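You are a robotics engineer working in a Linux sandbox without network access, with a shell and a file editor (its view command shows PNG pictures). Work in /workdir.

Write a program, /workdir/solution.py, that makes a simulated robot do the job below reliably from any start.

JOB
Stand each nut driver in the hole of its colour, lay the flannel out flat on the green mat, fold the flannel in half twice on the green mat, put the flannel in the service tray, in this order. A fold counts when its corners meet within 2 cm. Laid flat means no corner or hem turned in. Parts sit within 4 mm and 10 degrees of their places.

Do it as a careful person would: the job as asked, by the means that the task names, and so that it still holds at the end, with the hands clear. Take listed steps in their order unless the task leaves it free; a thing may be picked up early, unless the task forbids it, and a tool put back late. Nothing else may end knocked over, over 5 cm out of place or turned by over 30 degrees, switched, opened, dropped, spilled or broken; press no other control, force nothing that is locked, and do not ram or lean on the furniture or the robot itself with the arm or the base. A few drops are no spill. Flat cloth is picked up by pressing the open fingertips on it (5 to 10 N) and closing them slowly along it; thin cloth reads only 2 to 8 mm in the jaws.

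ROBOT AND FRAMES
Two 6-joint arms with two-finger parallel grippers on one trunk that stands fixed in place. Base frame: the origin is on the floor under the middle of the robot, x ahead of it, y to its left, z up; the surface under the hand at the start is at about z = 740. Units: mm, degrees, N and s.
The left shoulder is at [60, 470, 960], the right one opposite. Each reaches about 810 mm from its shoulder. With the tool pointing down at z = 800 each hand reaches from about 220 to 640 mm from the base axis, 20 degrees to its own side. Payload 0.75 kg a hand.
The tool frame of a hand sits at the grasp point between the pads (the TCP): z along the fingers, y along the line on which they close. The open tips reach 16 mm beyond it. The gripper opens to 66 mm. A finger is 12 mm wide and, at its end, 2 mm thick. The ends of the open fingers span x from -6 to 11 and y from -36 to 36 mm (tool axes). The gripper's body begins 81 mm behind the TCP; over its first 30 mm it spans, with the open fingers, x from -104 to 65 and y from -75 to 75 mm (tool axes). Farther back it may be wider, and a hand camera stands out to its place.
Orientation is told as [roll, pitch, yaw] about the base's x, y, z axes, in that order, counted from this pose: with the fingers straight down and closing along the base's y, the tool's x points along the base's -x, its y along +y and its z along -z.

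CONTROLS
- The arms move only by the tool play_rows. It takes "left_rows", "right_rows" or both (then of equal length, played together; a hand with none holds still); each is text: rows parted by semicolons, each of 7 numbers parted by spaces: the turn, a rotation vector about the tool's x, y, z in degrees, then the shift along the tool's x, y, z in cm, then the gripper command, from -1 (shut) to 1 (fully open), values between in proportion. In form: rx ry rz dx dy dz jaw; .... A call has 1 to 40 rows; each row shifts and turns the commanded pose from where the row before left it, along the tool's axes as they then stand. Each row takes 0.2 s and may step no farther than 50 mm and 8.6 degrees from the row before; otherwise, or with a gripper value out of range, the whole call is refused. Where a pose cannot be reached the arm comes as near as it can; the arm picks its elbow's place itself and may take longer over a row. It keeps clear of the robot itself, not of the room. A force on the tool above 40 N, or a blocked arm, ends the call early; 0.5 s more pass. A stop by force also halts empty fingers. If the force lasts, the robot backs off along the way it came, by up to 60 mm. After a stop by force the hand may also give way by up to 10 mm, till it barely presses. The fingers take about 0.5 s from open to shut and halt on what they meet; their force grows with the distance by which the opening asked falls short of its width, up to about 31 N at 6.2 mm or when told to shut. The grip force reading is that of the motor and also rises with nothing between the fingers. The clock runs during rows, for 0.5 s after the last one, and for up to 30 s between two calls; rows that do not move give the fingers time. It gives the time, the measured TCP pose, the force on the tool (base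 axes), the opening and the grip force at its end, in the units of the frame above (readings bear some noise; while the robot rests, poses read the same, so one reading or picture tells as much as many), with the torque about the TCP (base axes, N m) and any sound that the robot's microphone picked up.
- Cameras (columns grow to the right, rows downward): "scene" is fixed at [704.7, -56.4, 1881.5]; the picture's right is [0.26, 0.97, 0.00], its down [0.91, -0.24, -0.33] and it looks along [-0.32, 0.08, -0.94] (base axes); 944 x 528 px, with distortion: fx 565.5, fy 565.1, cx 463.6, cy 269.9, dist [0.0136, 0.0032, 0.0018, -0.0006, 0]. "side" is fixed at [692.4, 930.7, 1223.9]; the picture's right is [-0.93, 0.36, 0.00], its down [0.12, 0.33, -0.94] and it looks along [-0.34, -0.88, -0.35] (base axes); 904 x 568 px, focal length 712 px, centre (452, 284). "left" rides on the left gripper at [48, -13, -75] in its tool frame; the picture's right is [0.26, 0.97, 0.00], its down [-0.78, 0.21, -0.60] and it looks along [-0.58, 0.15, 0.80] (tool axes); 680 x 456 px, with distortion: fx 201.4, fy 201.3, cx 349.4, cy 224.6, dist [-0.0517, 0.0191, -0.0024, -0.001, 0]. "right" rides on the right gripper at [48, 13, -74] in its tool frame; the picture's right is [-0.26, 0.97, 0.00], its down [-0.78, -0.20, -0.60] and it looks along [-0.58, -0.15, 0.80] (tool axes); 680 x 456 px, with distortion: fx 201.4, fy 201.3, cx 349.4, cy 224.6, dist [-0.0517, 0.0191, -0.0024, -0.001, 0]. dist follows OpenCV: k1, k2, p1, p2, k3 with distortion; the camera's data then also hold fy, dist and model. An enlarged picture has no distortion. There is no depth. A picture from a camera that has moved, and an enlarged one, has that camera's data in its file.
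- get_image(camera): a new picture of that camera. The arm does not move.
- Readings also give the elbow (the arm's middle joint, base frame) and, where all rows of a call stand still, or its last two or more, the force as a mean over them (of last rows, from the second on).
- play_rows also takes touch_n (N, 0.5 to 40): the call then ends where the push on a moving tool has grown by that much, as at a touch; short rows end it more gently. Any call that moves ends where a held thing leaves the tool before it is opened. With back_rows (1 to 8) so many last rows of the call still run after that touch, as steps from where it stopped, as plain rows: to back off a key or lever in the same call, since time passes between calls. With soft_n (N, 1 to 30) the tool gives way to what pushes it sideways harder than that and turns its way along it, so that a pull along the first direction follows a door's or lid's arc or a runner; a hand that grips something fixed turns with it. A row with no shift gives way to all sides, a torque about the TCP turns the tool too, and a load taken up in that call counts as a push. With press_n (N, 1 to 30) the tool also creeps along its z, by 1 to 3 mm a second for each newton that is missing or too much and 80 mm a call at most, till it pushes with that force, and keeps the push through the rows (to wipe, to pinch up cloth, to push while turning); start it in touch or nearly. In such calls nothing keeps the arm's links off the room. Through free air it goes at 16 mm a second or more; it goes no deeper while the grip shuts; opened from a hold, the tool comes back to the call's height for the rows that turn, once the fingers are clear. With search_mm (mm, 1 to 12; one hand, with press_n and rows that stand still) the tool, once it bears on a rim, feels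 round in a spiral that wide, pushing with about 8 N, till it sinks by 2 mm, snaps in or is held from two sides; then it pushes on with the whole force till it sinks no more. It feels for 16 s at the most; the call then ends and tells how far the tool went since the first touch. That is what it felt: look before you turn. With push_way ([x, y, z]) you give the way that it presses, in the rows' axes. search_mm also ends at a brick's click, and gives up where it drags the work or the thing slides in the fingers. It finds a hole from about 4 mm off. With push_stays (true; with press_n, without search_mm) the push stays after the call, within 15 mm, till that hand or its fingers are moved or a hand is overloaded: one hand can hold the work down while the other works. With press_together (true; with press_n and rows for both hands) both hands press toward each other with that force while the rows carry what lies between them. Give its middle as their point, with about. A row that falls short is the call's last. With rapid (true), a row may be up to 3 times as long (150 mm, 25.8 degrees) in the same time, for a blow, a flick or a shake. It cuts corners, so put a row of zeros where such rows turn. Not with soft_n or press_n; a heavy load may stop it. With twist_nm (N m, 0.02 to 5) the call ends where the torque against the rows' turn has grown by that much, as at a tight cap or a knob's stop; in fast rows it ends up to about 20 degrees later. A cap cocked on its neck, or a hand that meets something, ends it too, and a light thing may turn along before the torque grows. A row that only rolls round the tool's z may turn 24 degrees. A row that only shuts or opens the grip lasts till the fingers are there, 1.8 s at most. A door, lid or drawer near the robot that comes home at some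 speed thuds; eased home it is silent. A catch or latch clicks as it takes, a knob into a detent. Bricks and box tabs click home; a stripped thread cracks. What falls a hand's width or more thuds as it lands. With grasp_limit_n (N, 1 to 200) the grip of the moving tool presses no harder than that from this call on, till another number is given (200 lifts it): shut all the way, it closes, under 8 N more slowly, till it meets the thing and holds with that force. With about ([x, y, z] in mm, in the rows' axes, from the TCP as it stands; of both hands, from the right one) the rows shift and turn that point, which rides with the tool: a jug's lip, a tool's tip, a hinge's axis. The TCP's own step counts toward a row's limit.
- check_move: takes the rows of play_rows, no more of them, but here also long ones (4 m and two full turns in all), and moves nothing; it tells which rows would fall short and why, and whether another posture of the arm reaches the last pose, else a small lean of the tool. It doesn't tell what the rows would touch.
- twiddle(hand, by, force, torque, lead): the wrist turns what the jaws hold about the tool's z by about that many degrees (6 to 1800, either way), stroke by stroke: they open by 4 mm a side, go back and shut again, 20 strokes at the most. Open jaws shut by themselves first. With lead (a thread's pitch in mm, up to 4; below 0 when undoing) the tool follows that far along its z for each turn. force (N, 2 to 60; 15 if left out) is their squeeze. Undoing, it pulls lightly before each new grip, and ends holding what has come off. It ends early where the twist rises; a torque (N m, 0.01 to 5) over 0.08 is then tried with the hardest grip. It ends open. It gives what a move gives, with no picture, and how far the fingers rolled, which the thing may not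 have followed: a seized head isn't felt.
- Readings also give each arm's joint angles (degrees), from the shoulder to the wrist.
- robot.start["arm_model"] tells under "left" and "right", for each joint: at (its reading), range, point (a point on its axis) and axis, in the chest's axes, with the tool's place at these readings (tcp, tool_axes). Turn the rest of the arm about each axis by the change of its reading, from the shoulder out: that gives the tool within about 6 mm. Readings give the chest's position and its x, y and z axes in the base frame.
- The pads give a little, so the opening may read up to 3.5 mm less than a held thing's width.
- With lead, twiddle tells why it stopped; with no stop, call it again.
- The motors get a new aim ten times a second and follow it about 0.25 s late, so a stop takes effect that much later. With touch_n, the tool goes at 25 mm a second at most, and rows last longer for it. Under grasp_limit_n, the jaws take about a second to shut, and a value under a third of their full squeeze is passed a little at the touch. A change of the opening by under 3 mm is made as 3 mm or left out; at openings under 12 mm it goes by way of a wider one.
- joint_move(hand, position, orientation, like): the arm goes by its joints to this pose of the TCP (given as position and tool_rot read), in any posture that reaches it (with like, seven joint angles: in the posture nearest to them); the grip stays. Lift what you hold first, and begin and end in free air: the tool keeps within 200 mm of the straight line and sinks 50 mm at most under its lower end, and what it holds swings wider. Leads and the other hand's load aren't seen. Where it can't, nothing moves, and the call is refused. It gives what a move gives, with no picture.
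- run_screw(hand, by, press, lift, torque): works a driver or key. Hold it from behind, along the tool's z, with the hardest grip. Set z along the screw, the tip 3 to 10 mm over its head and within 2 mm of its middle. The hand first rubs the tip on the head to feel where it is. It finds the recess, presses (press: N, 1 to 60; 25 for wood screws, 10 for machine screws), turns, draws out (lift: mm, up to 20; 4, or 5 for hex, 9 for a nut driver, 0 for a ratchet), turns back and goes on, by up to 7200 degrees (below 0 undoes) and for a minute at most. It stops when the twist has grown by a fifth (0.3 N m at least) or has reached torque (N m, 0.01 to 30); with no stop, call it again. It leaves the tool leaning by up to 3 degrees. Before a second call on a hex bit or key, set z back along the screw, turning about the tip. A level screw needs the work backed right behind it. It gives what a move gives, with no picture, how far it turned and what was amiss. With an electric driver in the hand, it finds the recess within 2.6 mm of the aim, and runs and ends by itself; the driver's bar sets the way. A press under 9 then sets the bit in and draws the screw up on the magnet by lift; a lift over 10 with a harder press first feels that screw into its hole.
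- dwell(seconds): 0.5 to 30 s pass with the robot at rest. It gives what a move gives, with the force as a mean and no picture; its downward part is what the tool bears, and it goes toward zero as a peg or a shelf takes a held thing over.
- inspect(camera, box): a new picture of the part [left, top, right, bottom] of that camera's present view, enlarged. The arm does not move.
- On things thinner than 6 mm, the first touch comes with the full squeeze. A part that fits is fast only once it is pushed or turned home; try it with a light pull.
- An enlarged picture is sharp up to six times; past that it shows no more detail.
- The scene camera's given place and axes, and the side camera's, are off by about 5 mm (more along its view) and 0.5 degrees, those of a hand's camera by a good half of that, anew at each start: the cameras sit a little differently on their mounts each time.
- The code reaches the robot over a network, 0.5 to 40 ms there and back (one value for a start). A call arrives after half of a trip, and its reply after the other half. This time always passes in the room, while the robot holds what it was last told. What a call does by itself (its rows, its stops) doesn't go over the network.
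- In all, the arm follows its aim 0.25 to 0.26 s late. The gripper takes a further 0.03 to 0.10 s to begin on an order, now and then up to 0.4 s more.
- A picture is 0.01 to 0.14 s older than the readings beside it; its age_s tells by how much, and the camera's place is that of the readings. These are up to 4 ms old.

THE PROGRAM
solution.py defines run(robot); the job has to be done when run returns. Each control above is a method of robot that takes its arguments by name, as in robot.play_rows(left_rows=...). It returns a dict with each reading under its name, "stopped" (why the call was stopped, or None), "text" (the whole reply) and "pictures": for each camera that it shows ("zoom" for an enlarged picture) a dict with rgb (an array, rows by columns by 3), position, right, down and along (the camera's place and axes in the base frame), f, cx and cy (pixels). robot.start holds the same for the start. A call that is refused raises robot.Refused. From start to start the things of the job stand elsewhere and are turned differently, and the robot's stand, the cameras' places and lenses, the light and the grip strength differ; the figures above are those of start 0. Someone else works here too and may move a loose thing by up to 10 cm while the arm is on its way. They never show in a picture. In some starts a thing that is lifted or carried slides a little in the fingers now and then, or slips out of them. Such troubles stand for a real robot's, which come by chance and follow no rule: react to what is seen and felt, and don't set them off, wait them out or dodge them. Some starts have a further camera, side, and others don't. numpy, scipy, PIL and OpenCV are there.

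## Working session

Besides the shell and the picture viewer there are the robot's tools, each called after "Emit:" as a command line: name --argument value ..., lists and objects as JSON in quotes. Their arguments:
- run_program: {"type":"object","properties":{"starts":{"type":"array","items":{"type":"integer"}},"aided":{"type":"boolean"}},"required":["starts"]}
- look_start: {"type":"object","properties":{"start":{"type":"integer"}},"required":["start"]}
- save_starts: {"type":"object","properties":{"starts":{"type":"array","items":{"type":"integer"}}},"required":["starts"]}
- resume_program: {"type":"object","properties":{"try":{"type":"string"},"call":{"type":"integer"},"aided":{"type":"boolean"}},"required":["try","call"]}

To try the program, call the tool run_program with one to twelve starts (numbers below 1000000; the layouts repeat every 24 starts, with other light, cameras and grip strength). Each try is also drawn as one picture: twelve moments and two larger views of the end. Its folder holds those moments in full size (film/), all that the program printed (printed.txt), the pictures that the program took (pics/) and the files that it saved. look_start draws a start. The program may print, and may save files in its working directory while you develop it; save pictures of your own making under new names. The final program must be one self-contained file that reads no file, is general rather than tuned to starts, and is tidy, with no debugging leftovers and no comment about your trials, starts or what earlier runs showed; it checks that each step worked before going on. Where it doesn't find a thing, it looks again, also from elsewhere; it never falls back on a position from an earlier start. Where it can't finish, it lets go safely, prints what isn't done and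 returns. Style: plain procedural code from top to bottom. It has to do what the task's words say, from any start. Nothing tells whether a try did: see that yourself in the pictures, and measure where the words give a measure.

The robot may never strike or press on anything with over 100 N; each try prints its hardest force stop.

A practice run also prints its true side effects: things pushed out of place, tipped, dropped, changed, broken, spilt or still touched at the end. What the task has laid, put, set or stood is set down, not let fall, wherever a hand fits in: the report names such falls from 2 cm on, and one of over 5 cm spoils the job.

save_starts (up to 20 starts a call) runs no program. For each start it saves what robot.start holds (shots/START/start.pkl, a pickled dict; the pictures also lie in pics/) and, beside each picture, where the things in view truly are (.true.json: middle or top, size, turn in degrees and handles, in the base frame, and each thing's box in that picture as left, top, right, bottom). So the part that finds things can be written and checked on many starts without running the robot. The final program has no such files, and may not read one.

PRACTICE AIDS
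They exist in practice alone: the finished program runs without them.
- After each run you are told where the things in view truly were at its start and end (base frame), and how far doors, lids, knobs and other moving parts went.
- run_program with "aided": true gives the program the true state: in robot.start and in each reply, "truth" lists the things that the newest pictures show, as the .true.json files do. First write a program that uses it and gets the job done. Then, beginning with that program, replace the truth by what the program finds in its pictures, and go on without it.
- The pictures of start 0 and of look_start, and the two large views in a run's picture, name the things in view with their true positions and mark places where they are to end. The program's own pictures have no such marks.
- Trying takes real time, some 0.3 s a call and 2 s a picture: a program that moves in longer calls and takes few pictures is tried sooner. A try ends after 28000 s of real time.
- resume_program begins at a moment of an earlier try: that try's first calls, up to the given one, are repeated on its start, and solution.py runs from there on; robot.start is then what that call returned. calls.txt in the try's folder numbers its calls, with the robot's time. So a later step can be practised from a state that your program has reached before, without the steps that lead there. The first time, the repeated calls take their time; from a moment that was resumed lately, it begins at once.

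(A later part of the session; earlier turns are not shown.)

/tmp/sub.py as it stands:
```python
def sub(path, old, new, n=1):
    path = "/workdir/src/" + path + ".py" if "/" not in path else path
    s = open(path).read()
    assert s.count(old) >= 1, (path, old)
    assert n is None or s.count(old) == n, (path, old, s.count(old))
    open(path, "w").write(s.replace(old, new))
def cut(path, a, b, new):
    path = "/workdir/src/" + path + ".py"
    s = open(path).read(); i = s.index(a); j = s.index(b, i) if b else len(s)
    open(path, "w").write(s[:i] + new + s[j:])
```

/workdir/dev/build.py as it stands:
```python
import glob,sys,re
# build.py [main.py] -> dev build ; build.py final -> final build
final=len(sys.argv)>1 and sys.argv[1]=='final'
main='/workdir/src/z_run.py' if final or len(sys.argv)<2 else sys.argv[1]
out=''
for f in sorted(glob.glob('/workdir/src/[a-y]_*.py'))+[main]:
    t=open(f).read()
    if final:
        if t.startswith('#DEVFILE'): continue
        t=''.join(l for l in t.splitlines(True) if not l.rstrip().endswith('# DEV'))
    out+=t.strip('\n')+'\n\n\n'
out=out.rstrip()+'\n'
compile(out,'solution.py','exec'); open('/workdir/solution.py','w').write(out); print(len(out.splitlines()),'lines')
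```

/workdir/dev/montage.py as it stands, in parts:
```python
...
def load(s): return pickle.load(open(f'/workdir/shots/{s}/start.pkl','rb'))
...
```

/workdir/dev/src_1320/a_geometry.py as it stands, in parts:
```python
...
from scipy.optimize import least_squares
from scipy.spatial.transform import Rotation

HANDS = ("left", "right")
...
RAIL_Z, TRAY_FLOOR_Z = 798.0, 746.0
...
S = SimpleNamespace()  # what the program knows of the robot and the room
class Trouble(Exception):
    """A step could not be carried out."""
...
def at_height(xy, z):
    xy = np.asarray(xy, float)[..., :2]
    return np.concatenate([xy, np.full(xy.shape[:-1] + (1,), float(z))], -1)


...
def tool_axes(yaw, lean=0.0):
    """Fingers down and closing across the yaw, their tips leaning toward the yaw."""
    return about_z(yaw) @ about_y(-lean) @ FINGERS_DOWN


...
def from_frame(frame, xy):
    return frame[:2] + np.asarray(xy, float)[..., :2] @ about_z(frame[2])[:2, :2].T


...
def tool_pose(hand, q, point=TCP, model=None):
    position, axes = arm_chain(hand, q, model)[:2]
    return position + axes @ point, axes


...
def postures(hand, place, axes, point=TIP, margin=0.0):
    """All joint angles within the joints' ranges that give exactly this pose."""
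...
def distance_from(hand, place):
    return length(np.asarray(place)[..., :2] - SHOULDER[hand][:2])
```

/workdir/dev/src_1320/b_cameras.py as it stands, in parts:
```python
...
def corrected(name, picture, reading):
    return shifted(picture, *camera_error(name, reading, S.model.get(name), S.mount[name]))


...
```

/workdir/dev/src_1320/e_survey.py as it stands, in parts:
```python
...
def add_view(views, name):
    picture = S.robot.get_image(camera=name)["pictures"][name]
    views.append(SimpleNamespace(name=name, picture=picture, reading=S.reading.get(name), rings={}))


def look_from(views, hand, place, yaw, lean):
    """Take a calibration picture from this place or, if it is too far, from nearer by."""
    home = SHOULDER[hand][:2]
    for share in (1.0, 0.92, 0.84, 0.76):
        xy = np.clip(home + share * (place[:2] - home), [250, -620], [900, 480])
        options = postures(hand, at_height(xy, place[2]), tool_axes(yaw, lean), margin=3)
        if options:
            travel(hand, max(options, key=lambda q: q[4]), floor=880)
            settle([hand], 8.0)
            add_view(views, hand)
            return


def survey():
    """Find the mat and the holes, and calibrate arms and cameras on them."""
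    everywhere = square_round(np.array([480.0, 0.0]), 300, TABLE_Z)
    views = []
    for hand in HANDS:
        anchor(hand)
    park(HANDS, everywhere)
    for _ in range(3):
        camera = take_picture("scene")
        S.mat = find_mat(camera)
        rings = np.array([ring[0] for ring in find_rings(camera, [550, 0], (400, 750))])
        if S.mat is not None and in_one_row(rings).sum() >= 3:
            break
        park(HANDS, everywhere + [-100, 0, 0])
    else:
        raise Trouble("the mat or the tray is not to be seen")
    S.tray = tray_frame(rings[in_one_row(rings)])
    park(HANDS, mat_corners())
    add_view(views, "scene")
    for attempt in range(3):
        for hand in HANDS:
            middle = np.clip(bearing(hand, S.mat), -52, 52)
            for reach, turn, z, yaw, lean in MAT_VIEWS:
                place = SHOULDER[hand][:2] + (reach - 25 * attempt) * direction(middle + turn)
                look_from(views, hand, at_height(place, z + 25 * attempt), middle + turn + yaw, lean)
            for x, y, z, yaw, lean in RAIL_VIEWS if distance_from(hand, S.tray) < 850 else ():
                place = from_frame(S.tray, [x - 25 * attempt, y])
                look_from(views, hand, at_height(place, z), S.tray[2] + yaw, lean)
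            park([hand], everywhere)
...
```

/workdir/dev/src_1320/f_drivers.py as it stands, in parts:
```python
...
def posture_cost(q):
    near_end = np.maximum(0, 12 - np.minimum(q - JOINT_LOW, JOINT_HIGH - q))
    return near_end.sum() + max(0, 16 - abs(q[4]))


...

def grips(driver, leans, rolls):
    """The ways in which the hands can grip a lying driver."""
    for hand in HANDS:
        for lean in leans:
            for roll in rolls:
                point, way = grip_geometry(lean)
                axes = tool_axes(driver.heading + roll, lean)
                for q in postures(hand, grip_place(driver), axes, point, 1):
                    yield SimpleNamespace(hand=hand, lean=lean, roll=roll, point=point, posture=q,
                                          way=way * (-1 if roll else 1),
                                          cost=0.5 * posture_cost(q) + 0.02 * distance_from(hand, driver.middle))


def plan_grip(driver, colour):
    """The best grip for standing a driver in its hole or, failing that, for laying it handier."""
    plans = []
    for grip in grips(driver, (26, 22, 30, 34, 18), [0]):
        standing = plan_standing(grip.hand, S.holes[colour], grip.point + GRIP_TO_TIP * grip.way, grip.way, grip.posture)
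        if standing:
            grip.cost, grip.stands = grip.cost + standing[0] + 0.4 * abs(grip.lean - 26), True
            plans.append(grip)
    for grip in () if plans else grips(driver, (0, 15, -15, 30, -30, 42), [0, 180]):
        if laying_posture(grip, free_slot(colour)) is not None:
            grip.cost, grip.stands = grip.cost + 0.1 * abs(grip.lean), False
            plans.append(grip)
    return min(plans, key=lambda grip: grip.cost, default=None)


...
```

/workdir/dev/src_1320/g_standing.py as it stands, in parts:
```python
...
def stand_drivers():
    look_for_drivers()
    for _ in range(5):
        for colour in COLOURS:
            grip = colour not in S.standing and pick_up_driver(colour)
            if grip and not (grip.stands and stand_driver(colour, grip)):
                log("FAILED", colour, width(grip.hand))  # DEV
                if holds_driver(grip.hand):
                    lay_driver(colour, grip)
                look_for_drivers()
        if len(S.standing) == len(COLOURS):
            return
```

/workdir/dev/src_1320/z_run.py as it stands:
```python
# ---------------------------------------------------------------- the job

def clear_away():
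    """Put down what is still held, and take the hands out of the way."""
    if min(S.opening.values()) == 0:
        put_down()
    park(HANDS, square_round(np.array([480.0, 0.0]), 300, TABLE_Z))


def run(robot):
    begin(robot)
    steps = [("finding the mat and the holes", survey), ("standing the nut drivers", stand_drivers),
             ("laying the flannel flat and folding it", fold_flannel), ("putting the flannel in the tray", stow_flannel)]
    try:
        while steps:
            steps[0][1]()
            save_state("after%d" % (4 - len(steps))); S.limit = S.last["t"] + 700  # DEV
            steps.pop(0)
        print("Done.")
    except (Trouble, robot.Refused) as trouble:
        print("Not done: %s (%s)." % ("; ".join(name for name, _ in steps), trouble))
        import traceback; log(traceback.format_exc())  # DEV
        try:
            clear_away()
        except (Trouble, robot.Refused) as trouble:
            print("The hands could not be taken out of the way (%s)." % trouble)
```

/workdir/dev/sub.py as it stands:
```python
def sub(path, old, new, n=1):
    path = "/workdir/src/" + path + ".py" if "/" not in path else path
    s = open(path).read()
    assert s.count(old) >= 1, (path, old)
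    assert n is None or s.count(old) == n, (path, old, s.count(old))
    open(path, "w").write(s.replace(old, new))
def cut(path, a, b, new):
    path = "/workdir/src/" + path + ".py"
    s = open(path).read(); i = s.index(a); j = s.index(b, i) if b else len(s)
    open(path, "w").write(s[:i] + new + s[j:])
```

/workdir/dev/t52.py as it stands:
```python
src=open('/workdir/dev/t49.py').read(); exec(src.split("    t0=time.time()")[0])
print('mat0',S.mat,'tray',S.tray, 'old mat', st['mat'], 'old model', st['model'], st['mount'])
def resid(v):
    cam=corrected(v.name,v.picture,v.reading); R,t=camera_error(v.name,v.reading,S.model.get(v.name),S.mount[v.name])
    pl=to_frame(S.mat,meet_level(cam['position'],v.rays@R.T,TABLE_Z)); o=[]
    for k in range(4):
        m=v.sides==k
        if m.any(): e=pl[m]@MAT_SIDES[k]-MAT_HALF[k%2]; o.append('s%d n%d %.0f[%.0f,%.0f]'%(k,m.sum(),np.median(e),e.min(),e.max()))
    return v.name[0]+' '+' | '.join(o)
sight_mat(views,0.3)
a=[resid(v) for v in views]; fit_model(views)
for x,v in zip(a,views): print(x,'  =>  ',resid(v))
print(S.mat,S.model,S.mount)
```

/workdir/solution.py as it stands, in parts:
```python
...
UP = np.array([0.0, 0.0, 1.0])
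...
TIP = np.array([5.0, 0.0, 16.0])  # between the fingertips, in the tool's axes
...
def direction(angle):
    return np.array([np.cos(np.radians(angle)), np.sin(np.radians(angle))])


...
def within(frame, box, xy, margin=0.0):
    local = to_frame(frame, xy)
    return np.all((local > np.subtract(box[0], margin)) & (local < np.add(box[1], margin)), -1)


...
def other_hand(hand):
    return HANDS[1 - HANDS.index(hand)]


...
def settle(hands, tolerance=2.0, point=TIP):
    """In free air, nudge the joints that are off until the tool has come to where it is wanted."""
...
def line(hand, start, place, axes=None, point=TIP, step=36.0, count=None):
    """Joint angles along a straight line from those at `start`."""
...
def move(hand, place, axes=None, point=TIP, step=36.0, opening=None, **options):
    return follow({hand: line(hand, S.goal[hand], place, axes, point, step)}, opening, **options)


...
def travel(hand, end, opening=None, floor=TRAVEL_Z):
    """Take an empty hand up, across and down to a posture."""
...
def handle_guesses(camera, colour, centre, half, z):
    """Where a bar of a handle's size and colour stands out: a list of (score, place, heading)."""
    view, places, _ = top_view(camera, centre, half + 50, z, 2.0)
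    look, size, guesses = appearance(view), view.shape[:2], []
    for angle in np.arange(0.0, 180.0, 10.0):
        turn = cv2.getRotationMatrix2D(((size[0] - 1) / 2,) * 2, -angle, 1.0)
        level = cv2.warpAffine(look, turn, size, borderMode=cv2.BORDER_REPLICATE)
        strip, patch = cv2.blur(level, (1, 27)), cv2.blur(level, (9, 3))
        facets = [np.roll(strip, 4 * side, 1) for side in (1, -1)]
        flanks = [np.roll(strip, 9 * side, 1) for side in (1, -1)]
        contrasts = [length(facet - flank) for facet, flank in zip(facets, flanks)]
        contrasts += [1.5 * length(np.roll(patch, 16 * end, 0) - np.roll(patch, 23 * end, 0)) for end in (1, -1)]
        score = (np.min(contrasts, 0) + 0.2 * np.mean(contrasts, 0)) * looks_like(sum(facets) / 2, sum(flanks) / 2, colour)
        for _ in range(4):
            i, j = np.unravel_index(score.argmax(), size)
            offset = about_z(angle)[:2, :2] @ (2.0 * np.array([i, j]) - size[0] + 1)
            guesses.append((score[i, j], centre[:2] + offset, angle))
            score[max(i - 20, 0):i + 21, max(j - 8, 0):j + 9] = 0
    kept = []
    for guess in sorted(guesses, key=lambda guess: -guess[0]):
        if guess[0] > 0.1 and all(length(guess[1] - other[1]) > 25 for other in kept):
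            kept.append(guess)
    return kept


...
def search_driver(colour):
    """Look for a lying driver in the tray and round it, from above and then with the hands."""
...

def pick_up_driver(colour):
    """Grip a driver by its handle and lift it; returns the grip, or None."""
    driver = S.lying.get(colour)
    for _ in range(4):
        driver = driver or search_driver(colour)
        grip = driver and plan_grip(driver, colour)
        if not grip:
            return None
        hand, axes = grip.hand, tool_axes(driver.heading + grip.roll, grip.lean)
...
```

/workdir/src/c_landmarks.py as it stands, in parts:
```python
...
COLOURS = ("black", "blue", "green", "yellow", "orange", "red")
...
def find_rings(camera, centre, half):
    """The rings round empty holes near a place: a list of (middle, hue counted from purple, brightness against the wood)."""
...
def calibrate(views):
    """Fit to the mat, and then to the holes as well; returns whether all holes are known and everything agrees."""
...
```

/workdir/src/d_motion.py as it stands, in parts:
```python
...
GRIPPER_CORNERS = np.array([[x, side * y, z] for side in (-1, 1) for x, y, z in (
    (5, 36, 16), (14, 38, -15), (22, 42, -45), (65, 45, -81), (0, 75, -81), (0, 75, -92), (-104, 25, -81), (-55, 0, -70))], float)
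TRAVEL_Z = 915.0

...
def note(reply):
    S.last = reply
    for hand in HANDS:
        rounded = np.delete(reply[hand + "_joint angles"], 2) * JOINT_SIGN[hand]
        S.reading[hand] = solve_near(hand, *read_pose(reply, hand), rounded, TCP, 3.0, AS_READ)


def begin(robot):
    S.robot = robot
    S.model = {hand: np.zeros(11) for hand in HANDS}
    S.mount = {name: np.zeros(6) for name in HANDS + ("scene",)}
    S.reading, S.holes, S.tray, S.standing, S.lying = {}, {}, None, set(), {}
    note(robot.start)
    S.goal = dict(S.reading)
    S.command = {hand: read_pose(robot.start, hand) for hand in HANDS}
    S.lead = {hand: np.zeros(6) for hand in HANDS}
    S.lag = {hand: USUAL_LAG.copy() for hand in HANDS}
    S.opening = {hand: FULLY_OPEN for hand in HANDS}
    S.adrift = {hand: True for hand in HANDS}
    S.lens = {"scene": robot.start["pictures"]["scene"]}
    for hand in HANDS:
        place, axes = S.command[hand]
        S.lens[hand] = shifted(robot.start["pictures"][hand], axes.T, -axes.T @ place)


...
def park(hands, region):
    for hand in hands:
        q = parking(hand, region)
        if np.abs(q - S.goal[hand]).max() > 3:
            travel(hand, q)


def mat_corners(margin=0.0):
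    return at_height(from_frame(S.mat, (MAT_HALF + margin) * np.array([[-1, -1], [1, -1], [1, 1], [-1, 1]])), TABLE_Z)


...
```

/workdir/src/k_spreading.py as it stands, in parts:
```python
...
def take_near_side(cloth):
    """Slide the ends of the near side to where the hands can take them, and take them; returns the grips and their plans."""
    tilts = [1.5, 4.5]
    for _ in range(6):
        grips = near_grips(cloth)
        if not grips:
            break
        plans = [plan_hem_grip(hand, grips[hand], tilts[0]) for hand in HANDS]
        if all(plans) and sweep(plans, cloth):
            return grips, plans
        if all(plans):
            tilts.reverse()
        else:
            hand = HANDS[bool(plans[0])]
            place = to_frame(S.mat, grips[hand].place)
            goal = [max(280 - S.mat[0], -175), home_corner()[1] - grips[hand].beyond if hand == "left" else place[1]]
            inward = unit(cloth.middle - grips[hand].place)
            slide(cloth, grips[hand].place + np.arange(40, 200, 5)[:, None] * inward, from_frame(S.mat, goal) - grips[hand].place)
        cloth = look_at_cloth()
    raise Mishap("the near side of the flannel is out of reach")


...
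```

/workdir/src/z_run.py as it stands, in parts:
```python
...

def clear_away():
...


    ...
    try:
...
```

View /workdir/dev/v.jpg

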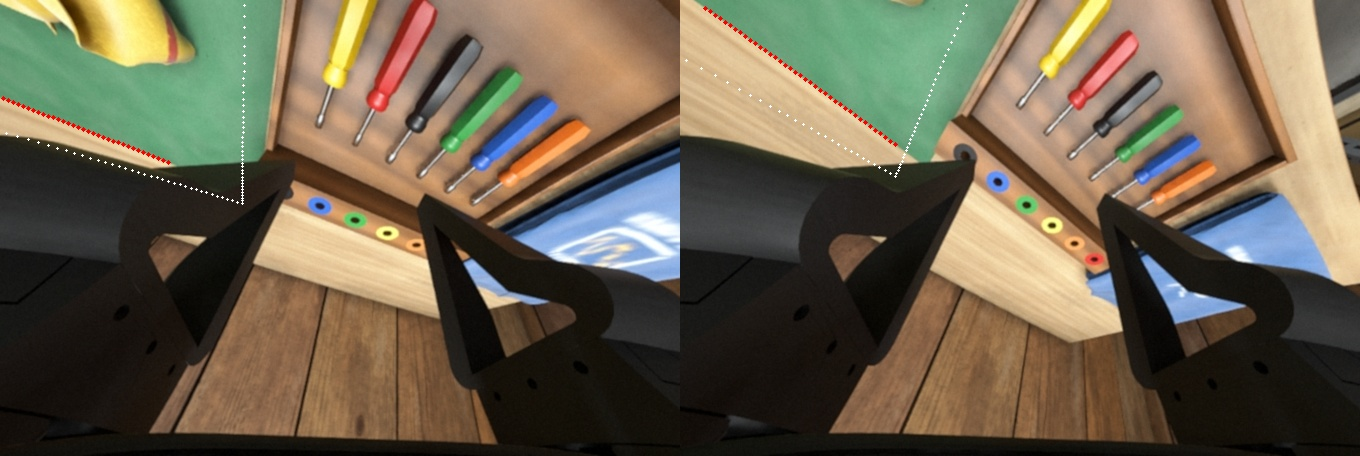

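```bash
cd /workdir; cat > dev/t54.py <<'EOF'
src=open('/workdir/dev/t52.py').read(); exec(src.split("a=[resid")[0])
L=[i for i,v in enumerate(views) if v.name=='left' and len(v.rays)]; m0=S.mat.copy()
for drop in (7,):
    S.model={h:np.zeros(11) for h in HANDS}; S.mount={n:np.zeros(6) for n in HANDS+('scene',)}; S.mat=m0.copy()
    vs=[v for i,v in enumerate(views) if i!=drop]
    print(calibrate(vs),S.model,S.mount,S.holes,S.mat)
    for v in views:
        r=find_rings(corrected(v.name,v.picture,v.reading),S.tray,250)
        if r: print(v.name,v.reading is not None and v.reading.round(), [np.round(x[0]).astype(int).tolist() for x in sorted(r,key=lambda x:x[0][1])])
EOF
python3 dev/t54.py 091 66 | tail -n +2 | cut -c1-730; grep -an "" runs/091_start66/calls.txt | sed -n 18,24p | cut -c1-200
```

```text
True {'left': array([-0.2, -0.5,  0.1, -0.9, -4.5, -1.2, -5.4,  3.9, -1.9,  0.1,  0.3]), 'right': array([-1.7, -0.3, -0.5,  4.1,  1.6,  1.1,  5.3, -2.2, -0.2,  0.2,  0.6])} {'left': array([-2.4, -3.9, -2.1, -0. , -0.3,  0. ]), 'right': array([ 1.7, -0.8, -1.7, -0.3, -0.2,  0. ]), 'scene': array([ 0.3, -3.8, -0.4, -0.1, -0.1, -0.8])} {'black': array([589.3,   0.4]), 'blue': array([589.6,  52.4]), 'green': array([589.9, 104.4]), 'yellow': array([590.4, 156.4]), 'orange': array([590.9, 208.3]), 'red': array([590.9, 260.2])} [ 492.9 -279.3   -0.5]
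scene False [[589, 0], [589, 52], [590, 104], [590, 156], [591, 208], [591, 260]]
left [-58.   7. 110.   0.  63. -37.] [[590, 0], [590, 52], [590, 105], [591, 156], [591, 208], [591, 261]]
left [-49.  18.  96.   1.  66.  64.] [[589, 0], [590, 52], [590, 104]]
left [-50.  40.  59.  13.  75. -62.] [[590, 52], [590, 104], [590, 156], [591, 209]]
left [-38.  -9. 113.  -0.  76.  19.] [[589, 0], [590, 52], [590, 104], [590, 156]]
left [-37.  20.  84.  -0.  75. -75.] [[589, 0], [590, 52], [591, 260]]
left [-46.  54.  25.   5.  99. -70.] [[573, 9], [575, 57], [576, 107], [578, 157], [579, 207], [354, 247], [580, 258]]
left [-39.  36.  66.   8.  66. -32.] [[589, 1], [590, 53], [590, 104], [590, 156], [591, 208], [591, 260]]
left [-33.  25.  77.  -0.  73.   2.] [[590, 52], [590, 105], [406, 130], [590, 156], [591, 208], [591, 260]]
right [ 11.   2. 117.   0.  61. -44.] [[590, 1], [590, 53], [590, 105], [591, 158], [592, 210]]
right [ 26.  40.  60.  13.  74. -62.] [[589, 0], [590, 52], [590, 103], [591, 156], [548, 180], [591, 208], [628, 209], [591, 261]]
right [ 38.  -9. 112.  -0.  77.  20.] [[590, 209]]
right [53. 46. 41. -3. 89. 28.] [[589, 0], [590, 53], [394, 83], [590, 105], [590, 157]]
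right [ 58.  45.  49. -14.  81.  69.] [[591, 0]]
18:18 29.9 s play_rows
19:19 29.9 s get_image
20:20 32.3 s play_rows
21:21 32.3 s get_image
22:22 34.5 s play_rows
23:23 35.2 s play_rows
24:24 35.2 s get_image
```

```bash
cd /workdir; python3 - <<'EOF'
exec(open('/workdir/dev/sub.py').read())
e="e_survey"
sub(e,"        options = postures(hand, at_height(xy, place[2]), tool_axes(yaw, lean), margin=3)\n","        options = [q for q in postures(hand, at_height(xy, place[2]), tool_axes(yaw, lean), margin=3) if q[2] > 36]\n")
sub(e,"""    views = []
    for hand in HANDS:
        anchor""","""    for hand in HANDS:
        anchor""")
sub(e,"""    park(HANDS, mat_corners())
    add_view(views, "scene")
    for attempt in range(3):
""","""    first_sight = S.mat
    for attempt in range(3):
        views, S.mat = [], first_sight
        forget_calibration()
        park(HANDS, mat_corners())
        add_view(views, "scene")
""")
sub("d_motion","""def begin(robot):
    S.robot = robot
    S.model = {hand: np.zeros(11) for hand in HANDS}
    S.mount = {name: np.zeros(6) for name in HANDS + ("scene",)}
    S.reading, S.holes, S.tray, S.standing, S.lying = {}, {}, None, set(), {}
""","""def forget_calibration():
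    S.model = {hand: np.zeros(11) for hand in HANDS}
    S.mount = {name: np.zeros(6) for name in HANDS + ("scene",)}
    S.holes = {}


def begin(robot):
    S.robot, S.reading, S.tray, S.standing, S.lying = robot, {}, None, set(), {}
    forget_calibration()
""")
f="f_drivers"; g="g_standing"
sub(f,'''def grips(driver, leans, rolls):
    """The ways in which the hands can grip a lying driver."""''','''def elbow_room(hand, q):
    """How far the gripper keeps from the rail and from the drivers that stand in it."""
    edges = at_height(from_frame(S.tray, np.stack(np.mgrid[-25:26:50, -165:166:15], -1).reshape(-1, 2)), RAIL_Z)
    handles = np.reshape([at_height(S.holes[colour], z) for colour in S.standing for z in (820, 845, 868)], (-1, 3))
    place, axes = tool_pose(hand, q)
    gaps = ((np.vstack([edges, handles]) - place) @ axes @ GRIPPER_FACES[:, :3].T + GRIPPER_FACES[:, 3]).max(1)
    return min(gaps[:len(edges)].min(), gaps[len(edges):].min(initial=999) - 12)


def grips(driver, leans, rolls):
    """The ways in which the hands can grip a lying driver."""''')
sub(f,"""                    yield SimpleNamespace(hand=hand, lean=lean, roll=roll, point=point, posture=q,
                                          way=way * (-1 if roll else 1),
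                                          cost=0.5 * posture_cost(q) + 0.02 * distance_from(hand, driver.middle))
""","""                    room = elbow_room(hand, q)
                    cost = 0.5 * posture_cost(q) + 0.02 * distance_from(hand, driver.middle) + max(0, 20 - room)
                    if room > least_room:
                        yield SimpleNamespace(hand=hand, lean=lean, roll=roll, point=point, posture=q,
                                              way=way * (-1 if roll else 1), cost=cost)
""")
sub(f,"def grips(driver, leans, rolls):","def grips(driver, leans, rolls, least_room):")
sub(f,"(26, 22, 30, 34, 18), [0])","(26, 22, 30, 34, 18), [0], 5)")
sub(f,"(0, 15, -15, 30, -30, 42), [0, 180])","(0, 15, -15, 30, -30, 42), [0, 180], -25)")
sub("d_motion","TRAVEL_Z = 915.0","GRIPPER_FACES = ConvexHull(GRIPPER_CORNERS).equations\nTRAVEL_Z = 915.0")
sub("a_geometry","from scipy.spatial.transform","from scipy.spatial import ConvexHull\nfrom scipy.spatial.transform")
sub(g,"""        if len(S.standing) == len(COLOURS):
            return
""","""        if len(S.standing) == len(COLOURS):
            return
    raise Trouble("not standing: " + ", ".join(colour for colour in COLOURS if colour not in S.standing))
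""")
EOF
grep -a "^look\|^lying\|FAILED\|passed its" runs/091_start50/log.txt | cut -c1-260 | head -24
cat > dev/t55.py <<'EOF'
exec(open('/workdir/dev/lib.py').read())
vars(S).update(pickle.load(open('/workdir/runs/091_start50/after0.pkl','rb'))); print(S.tray); S.standing={'black','green','yellow','orange','red'}; S.lying={}
for x,y,h in ((-166,0,0),(-166,115,0),(-120,0,0),(-70,-60,90),(-45,-60,90),(-45,60,-80),(-90,0,150),(-70,0,180),(60,0,90),(100,0,180)):
    d=SimpleNamespace(middle=at_height(from_frame(S.tray,[x,y]),756),heading=h); g=plan_grip(d,'blue'); print(x,y,h,g and (g.hand,g.lean,g.roll,g.stands,round(elbow_room(g.hand,g.posture))))
EOF
python3 dev/t55.py
```

```text
lying {'black': array([373. ,  56.8, 756.3,  -0.2]), 'blue': array([372.8, 148.8, 756.3,  -0.2]), 'green': array([372.7, 102.8, 756.3,  -0.2]), 'yellow': array([372.1, -35.2, 756.3,  -0.4]), 'orange': array([373.3, 194.8, 756.3,  -0.3]), 'red': array([372.7,  
look black namespace(score=np.float32(0.31905723), middle=array([373. ,  56.8, 756.3]), heading=np.float64(-0.24639043251821136)) [-0.9 -0.1  0.  -2.2]
look blue namespace(score=np.float32(0.7007266), middle=array([372.8, 148.8, 756.3]), heading=np.float64(-0.2128562488778698)) [ 1.5 -0.3  0.  -0.9]
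FAILED blue 0.0
lying {'blue': None, 'green': array([371.6, 103.2, 756.3,  -4.9]), 'yellow': array([372.1, -35.3, 756.3,  -0.4]), 'orange': array([373.3, 194.8, 756.3,  -0.2]), 'red': array([372.6,  10.6, 756.3,  -3.4])}
look green namespace(score=np.float32(0.6388345), middle=array([371.6, 103.2, 756.3]), heading=np.float64(-4.855270694578394)) [ 0.6 -0.5  0.  -6. ]
look yellow namespace(score=np.float32(0.79638785), middle=array([372.1, -35.3, 756.3]), heading=np.float64(-0.4103908756226815)) [0.6 0.1 0.  0.1]
look orange namespace(score=np.float32(0.45876944), middle=array([373.3, 194.8, 756.3]), heading=np.float64(-0.2290483466321689)) [ 0.4 -0.   0.  -0. ]
look red namespace(score=np.float32(0.63627255), middle=array([372.6,  10.6, 756.3]), heading=np.float64(-3.418213340221911)) [ 0.2 -0.4  0.  -4.2]
lying {'blue': None}
look blue namespace(score=np.float32(0.8052766), middle=array([499. , 111.7, 756.3]), heading=np.float64(-89.19472239199035)) [  0.6  -0.7   0.  -88.5]
[ 318  307.0] n4  | l [534.9 130.  874.5] e[35.4 16.6 97.7] q[-28  35  76 -28  51  78] F[ 8 -4  2] w37.8 g0 stopped in row 3 (left hand): the force on the tool passed its limit at 41 N (the readings are from after the stop); the commanded pose is now the measu
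      TEXT left joints allow a turn about the tool's z of: [90.0, -250.0] stops so far: 1, the hardest at 41 N stopped in row 3 (left hand): the force on the tool passed its limit at 41 N (the readings are from after the stop); the commanded pose is now the me
lying {'blue': None}
look blue namespace(score=np.float32(0.81099534), middle=array([498.8, 111.3, 756.3]), heading=np.float64(-89.16720671884025)) [  1.2  -2.2   0.  -88.4]
[ 354  339.1] n4  | l [529.3 127.1 861.7] e[29.4 15.7 84.9] q[-29  37  76 -28  51  78] F[ 0  0 -3] w38.0 g0 stopped in row 3 (left hand): the force on the tool passed its limit at 40 N (the readings are from after the stop); the commanded pose is now the measu
      TEXT left joints allow a turn about the tool's z of: [90.0, -250.0] stops so far: 2, the hardest at 41 N stopped in row 3 (left hand): the force on the tool passed its limit at 40 N (the readings are from after the stop); the commanded pose is now the me
lying {'blue': None}
look blue namespace(score=np.float32(0.79585856), middle=array([499.1, 111.3, 756.3]), heading=np.float64(-89.50018174216984)) [  1.   -2.6   0.  -88.5]
[ 401  376.3] n1  | l [514.4 106.1 802. ] e[14.3 -5.  25.3] q[-31  44  74 -28  49  76] F[-2  1  2] w38.0 g0 stopped in row 1 (left hand): the force on the tool passed its limit at 42 N (the readings are from after the stop); the commanded pose is now the measu
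      TEXT left joints allow a turn about the tool's z of: [100.0, -250.0] stops so far: 3, the hardest at 42 N stopped in row 1 (left hand): the force on the tool passed its limit at 42 N (the readings are from after the stop); the commanded pose is now the m
lying {'blue': None}
[ 434  409.3] n18  | l [503.9 129.4 862.5] e[15.7 -5.5 48.7] q[-30  34  81 -28  51  78] F[ 2 -1 -4] w66.0 g0 stopped in row 18 (left hand): the force on the tool passed its limit at 40 N (the readings are from after the stop); the commanded pose is now the mea
      TEXT left joints allow a turn about the tool's z of: [90.0, -250.0] stops so far: 4, the hardest at 42 N stopped in row 18 (left hand): the force on the tool passed its limit at 40 N (the readings are from after the stop); the commanded pose is now the m
[536.9  78.8  -0.2]
-166 0 0 ('left', 26, 0, True, 98)
-166 115 0 ('left', 26, 0, True, 98)
-120 0 0 ('left', 26, 0, True, 56)
-70 -60 90 ('left', 15, 180, False, -9)
-45 -60 90 None
-45 60 -80 ('left', 0, 180, False, -25)
-90 0 150 ('left', -30, 0, False, 31)
-70 0 180 ('left', -30, 0, False, 34)
60 0 90 None
100 0 180 None
```

```bash
cd /workdir; python3 - <<'EOF'
exec(open('/workdir/dev/sub.py').read())
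f="f_drivers"; g="g_standing"
sub(f,"[0, 180], -25)","[0, 180], 0)")
sub(g,'''def pick_up_driver(colour):''','''def draw_clear(driver):
    """With the shut fingertips on its handle, draw a driver that no hand can grip away from the rail."""
    back = at_height(-direction(S.tray[2]), 0)
    top = driver.middle - 5 * back + 5 * UP
    options = ((hand, q) for hand in sorted(HANDS, key=lambda hand: distance_from(hand, top)) for lean in (30, 40, 20)
               for q in postures(hand, top, tool_axes(S.tray[2], lean), TIP, 1) if elbow_room(hand, q) > -4 and q[4] > 0)
    hand, q = next(options, (None, None))
    if hand and within(S.tray, ((-120, -157), (-25, 157)), top):
        park([other_hand(hand)], mat_corners())
        travel(hand, line(hand, q, top + 40 * UP + 20 * back)[-1], 0.0)
        move(hand, top + 16 * UP, step=10)
        settle([hand], 2.0)
        move(hand, top, step=5)
        move(hand, top + 70 * back, step=8)
        move(hand, top + 80 * back + 60 * UP, step=15)


def pick_up_driver(colour):''')
sub(g,"""    for _ in range(4):
        driver = driver or search_driver(colour)
        grip = driver and plan_grip(driver, colour)
        if not grip:
            return None
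""","""    for _ in range(6):
        driver = driver or search_driver(colour)
        if not driver:
            return None
        grip = plan_grip(driver, colour)
        if not grip:
            draw_clear(driver)
            driver = None
            continue
""")
EOF
python3 dev/build.py && python3 -m pyflakes solution.py 2>/dev/null | head
```

```text
2531 lines
```

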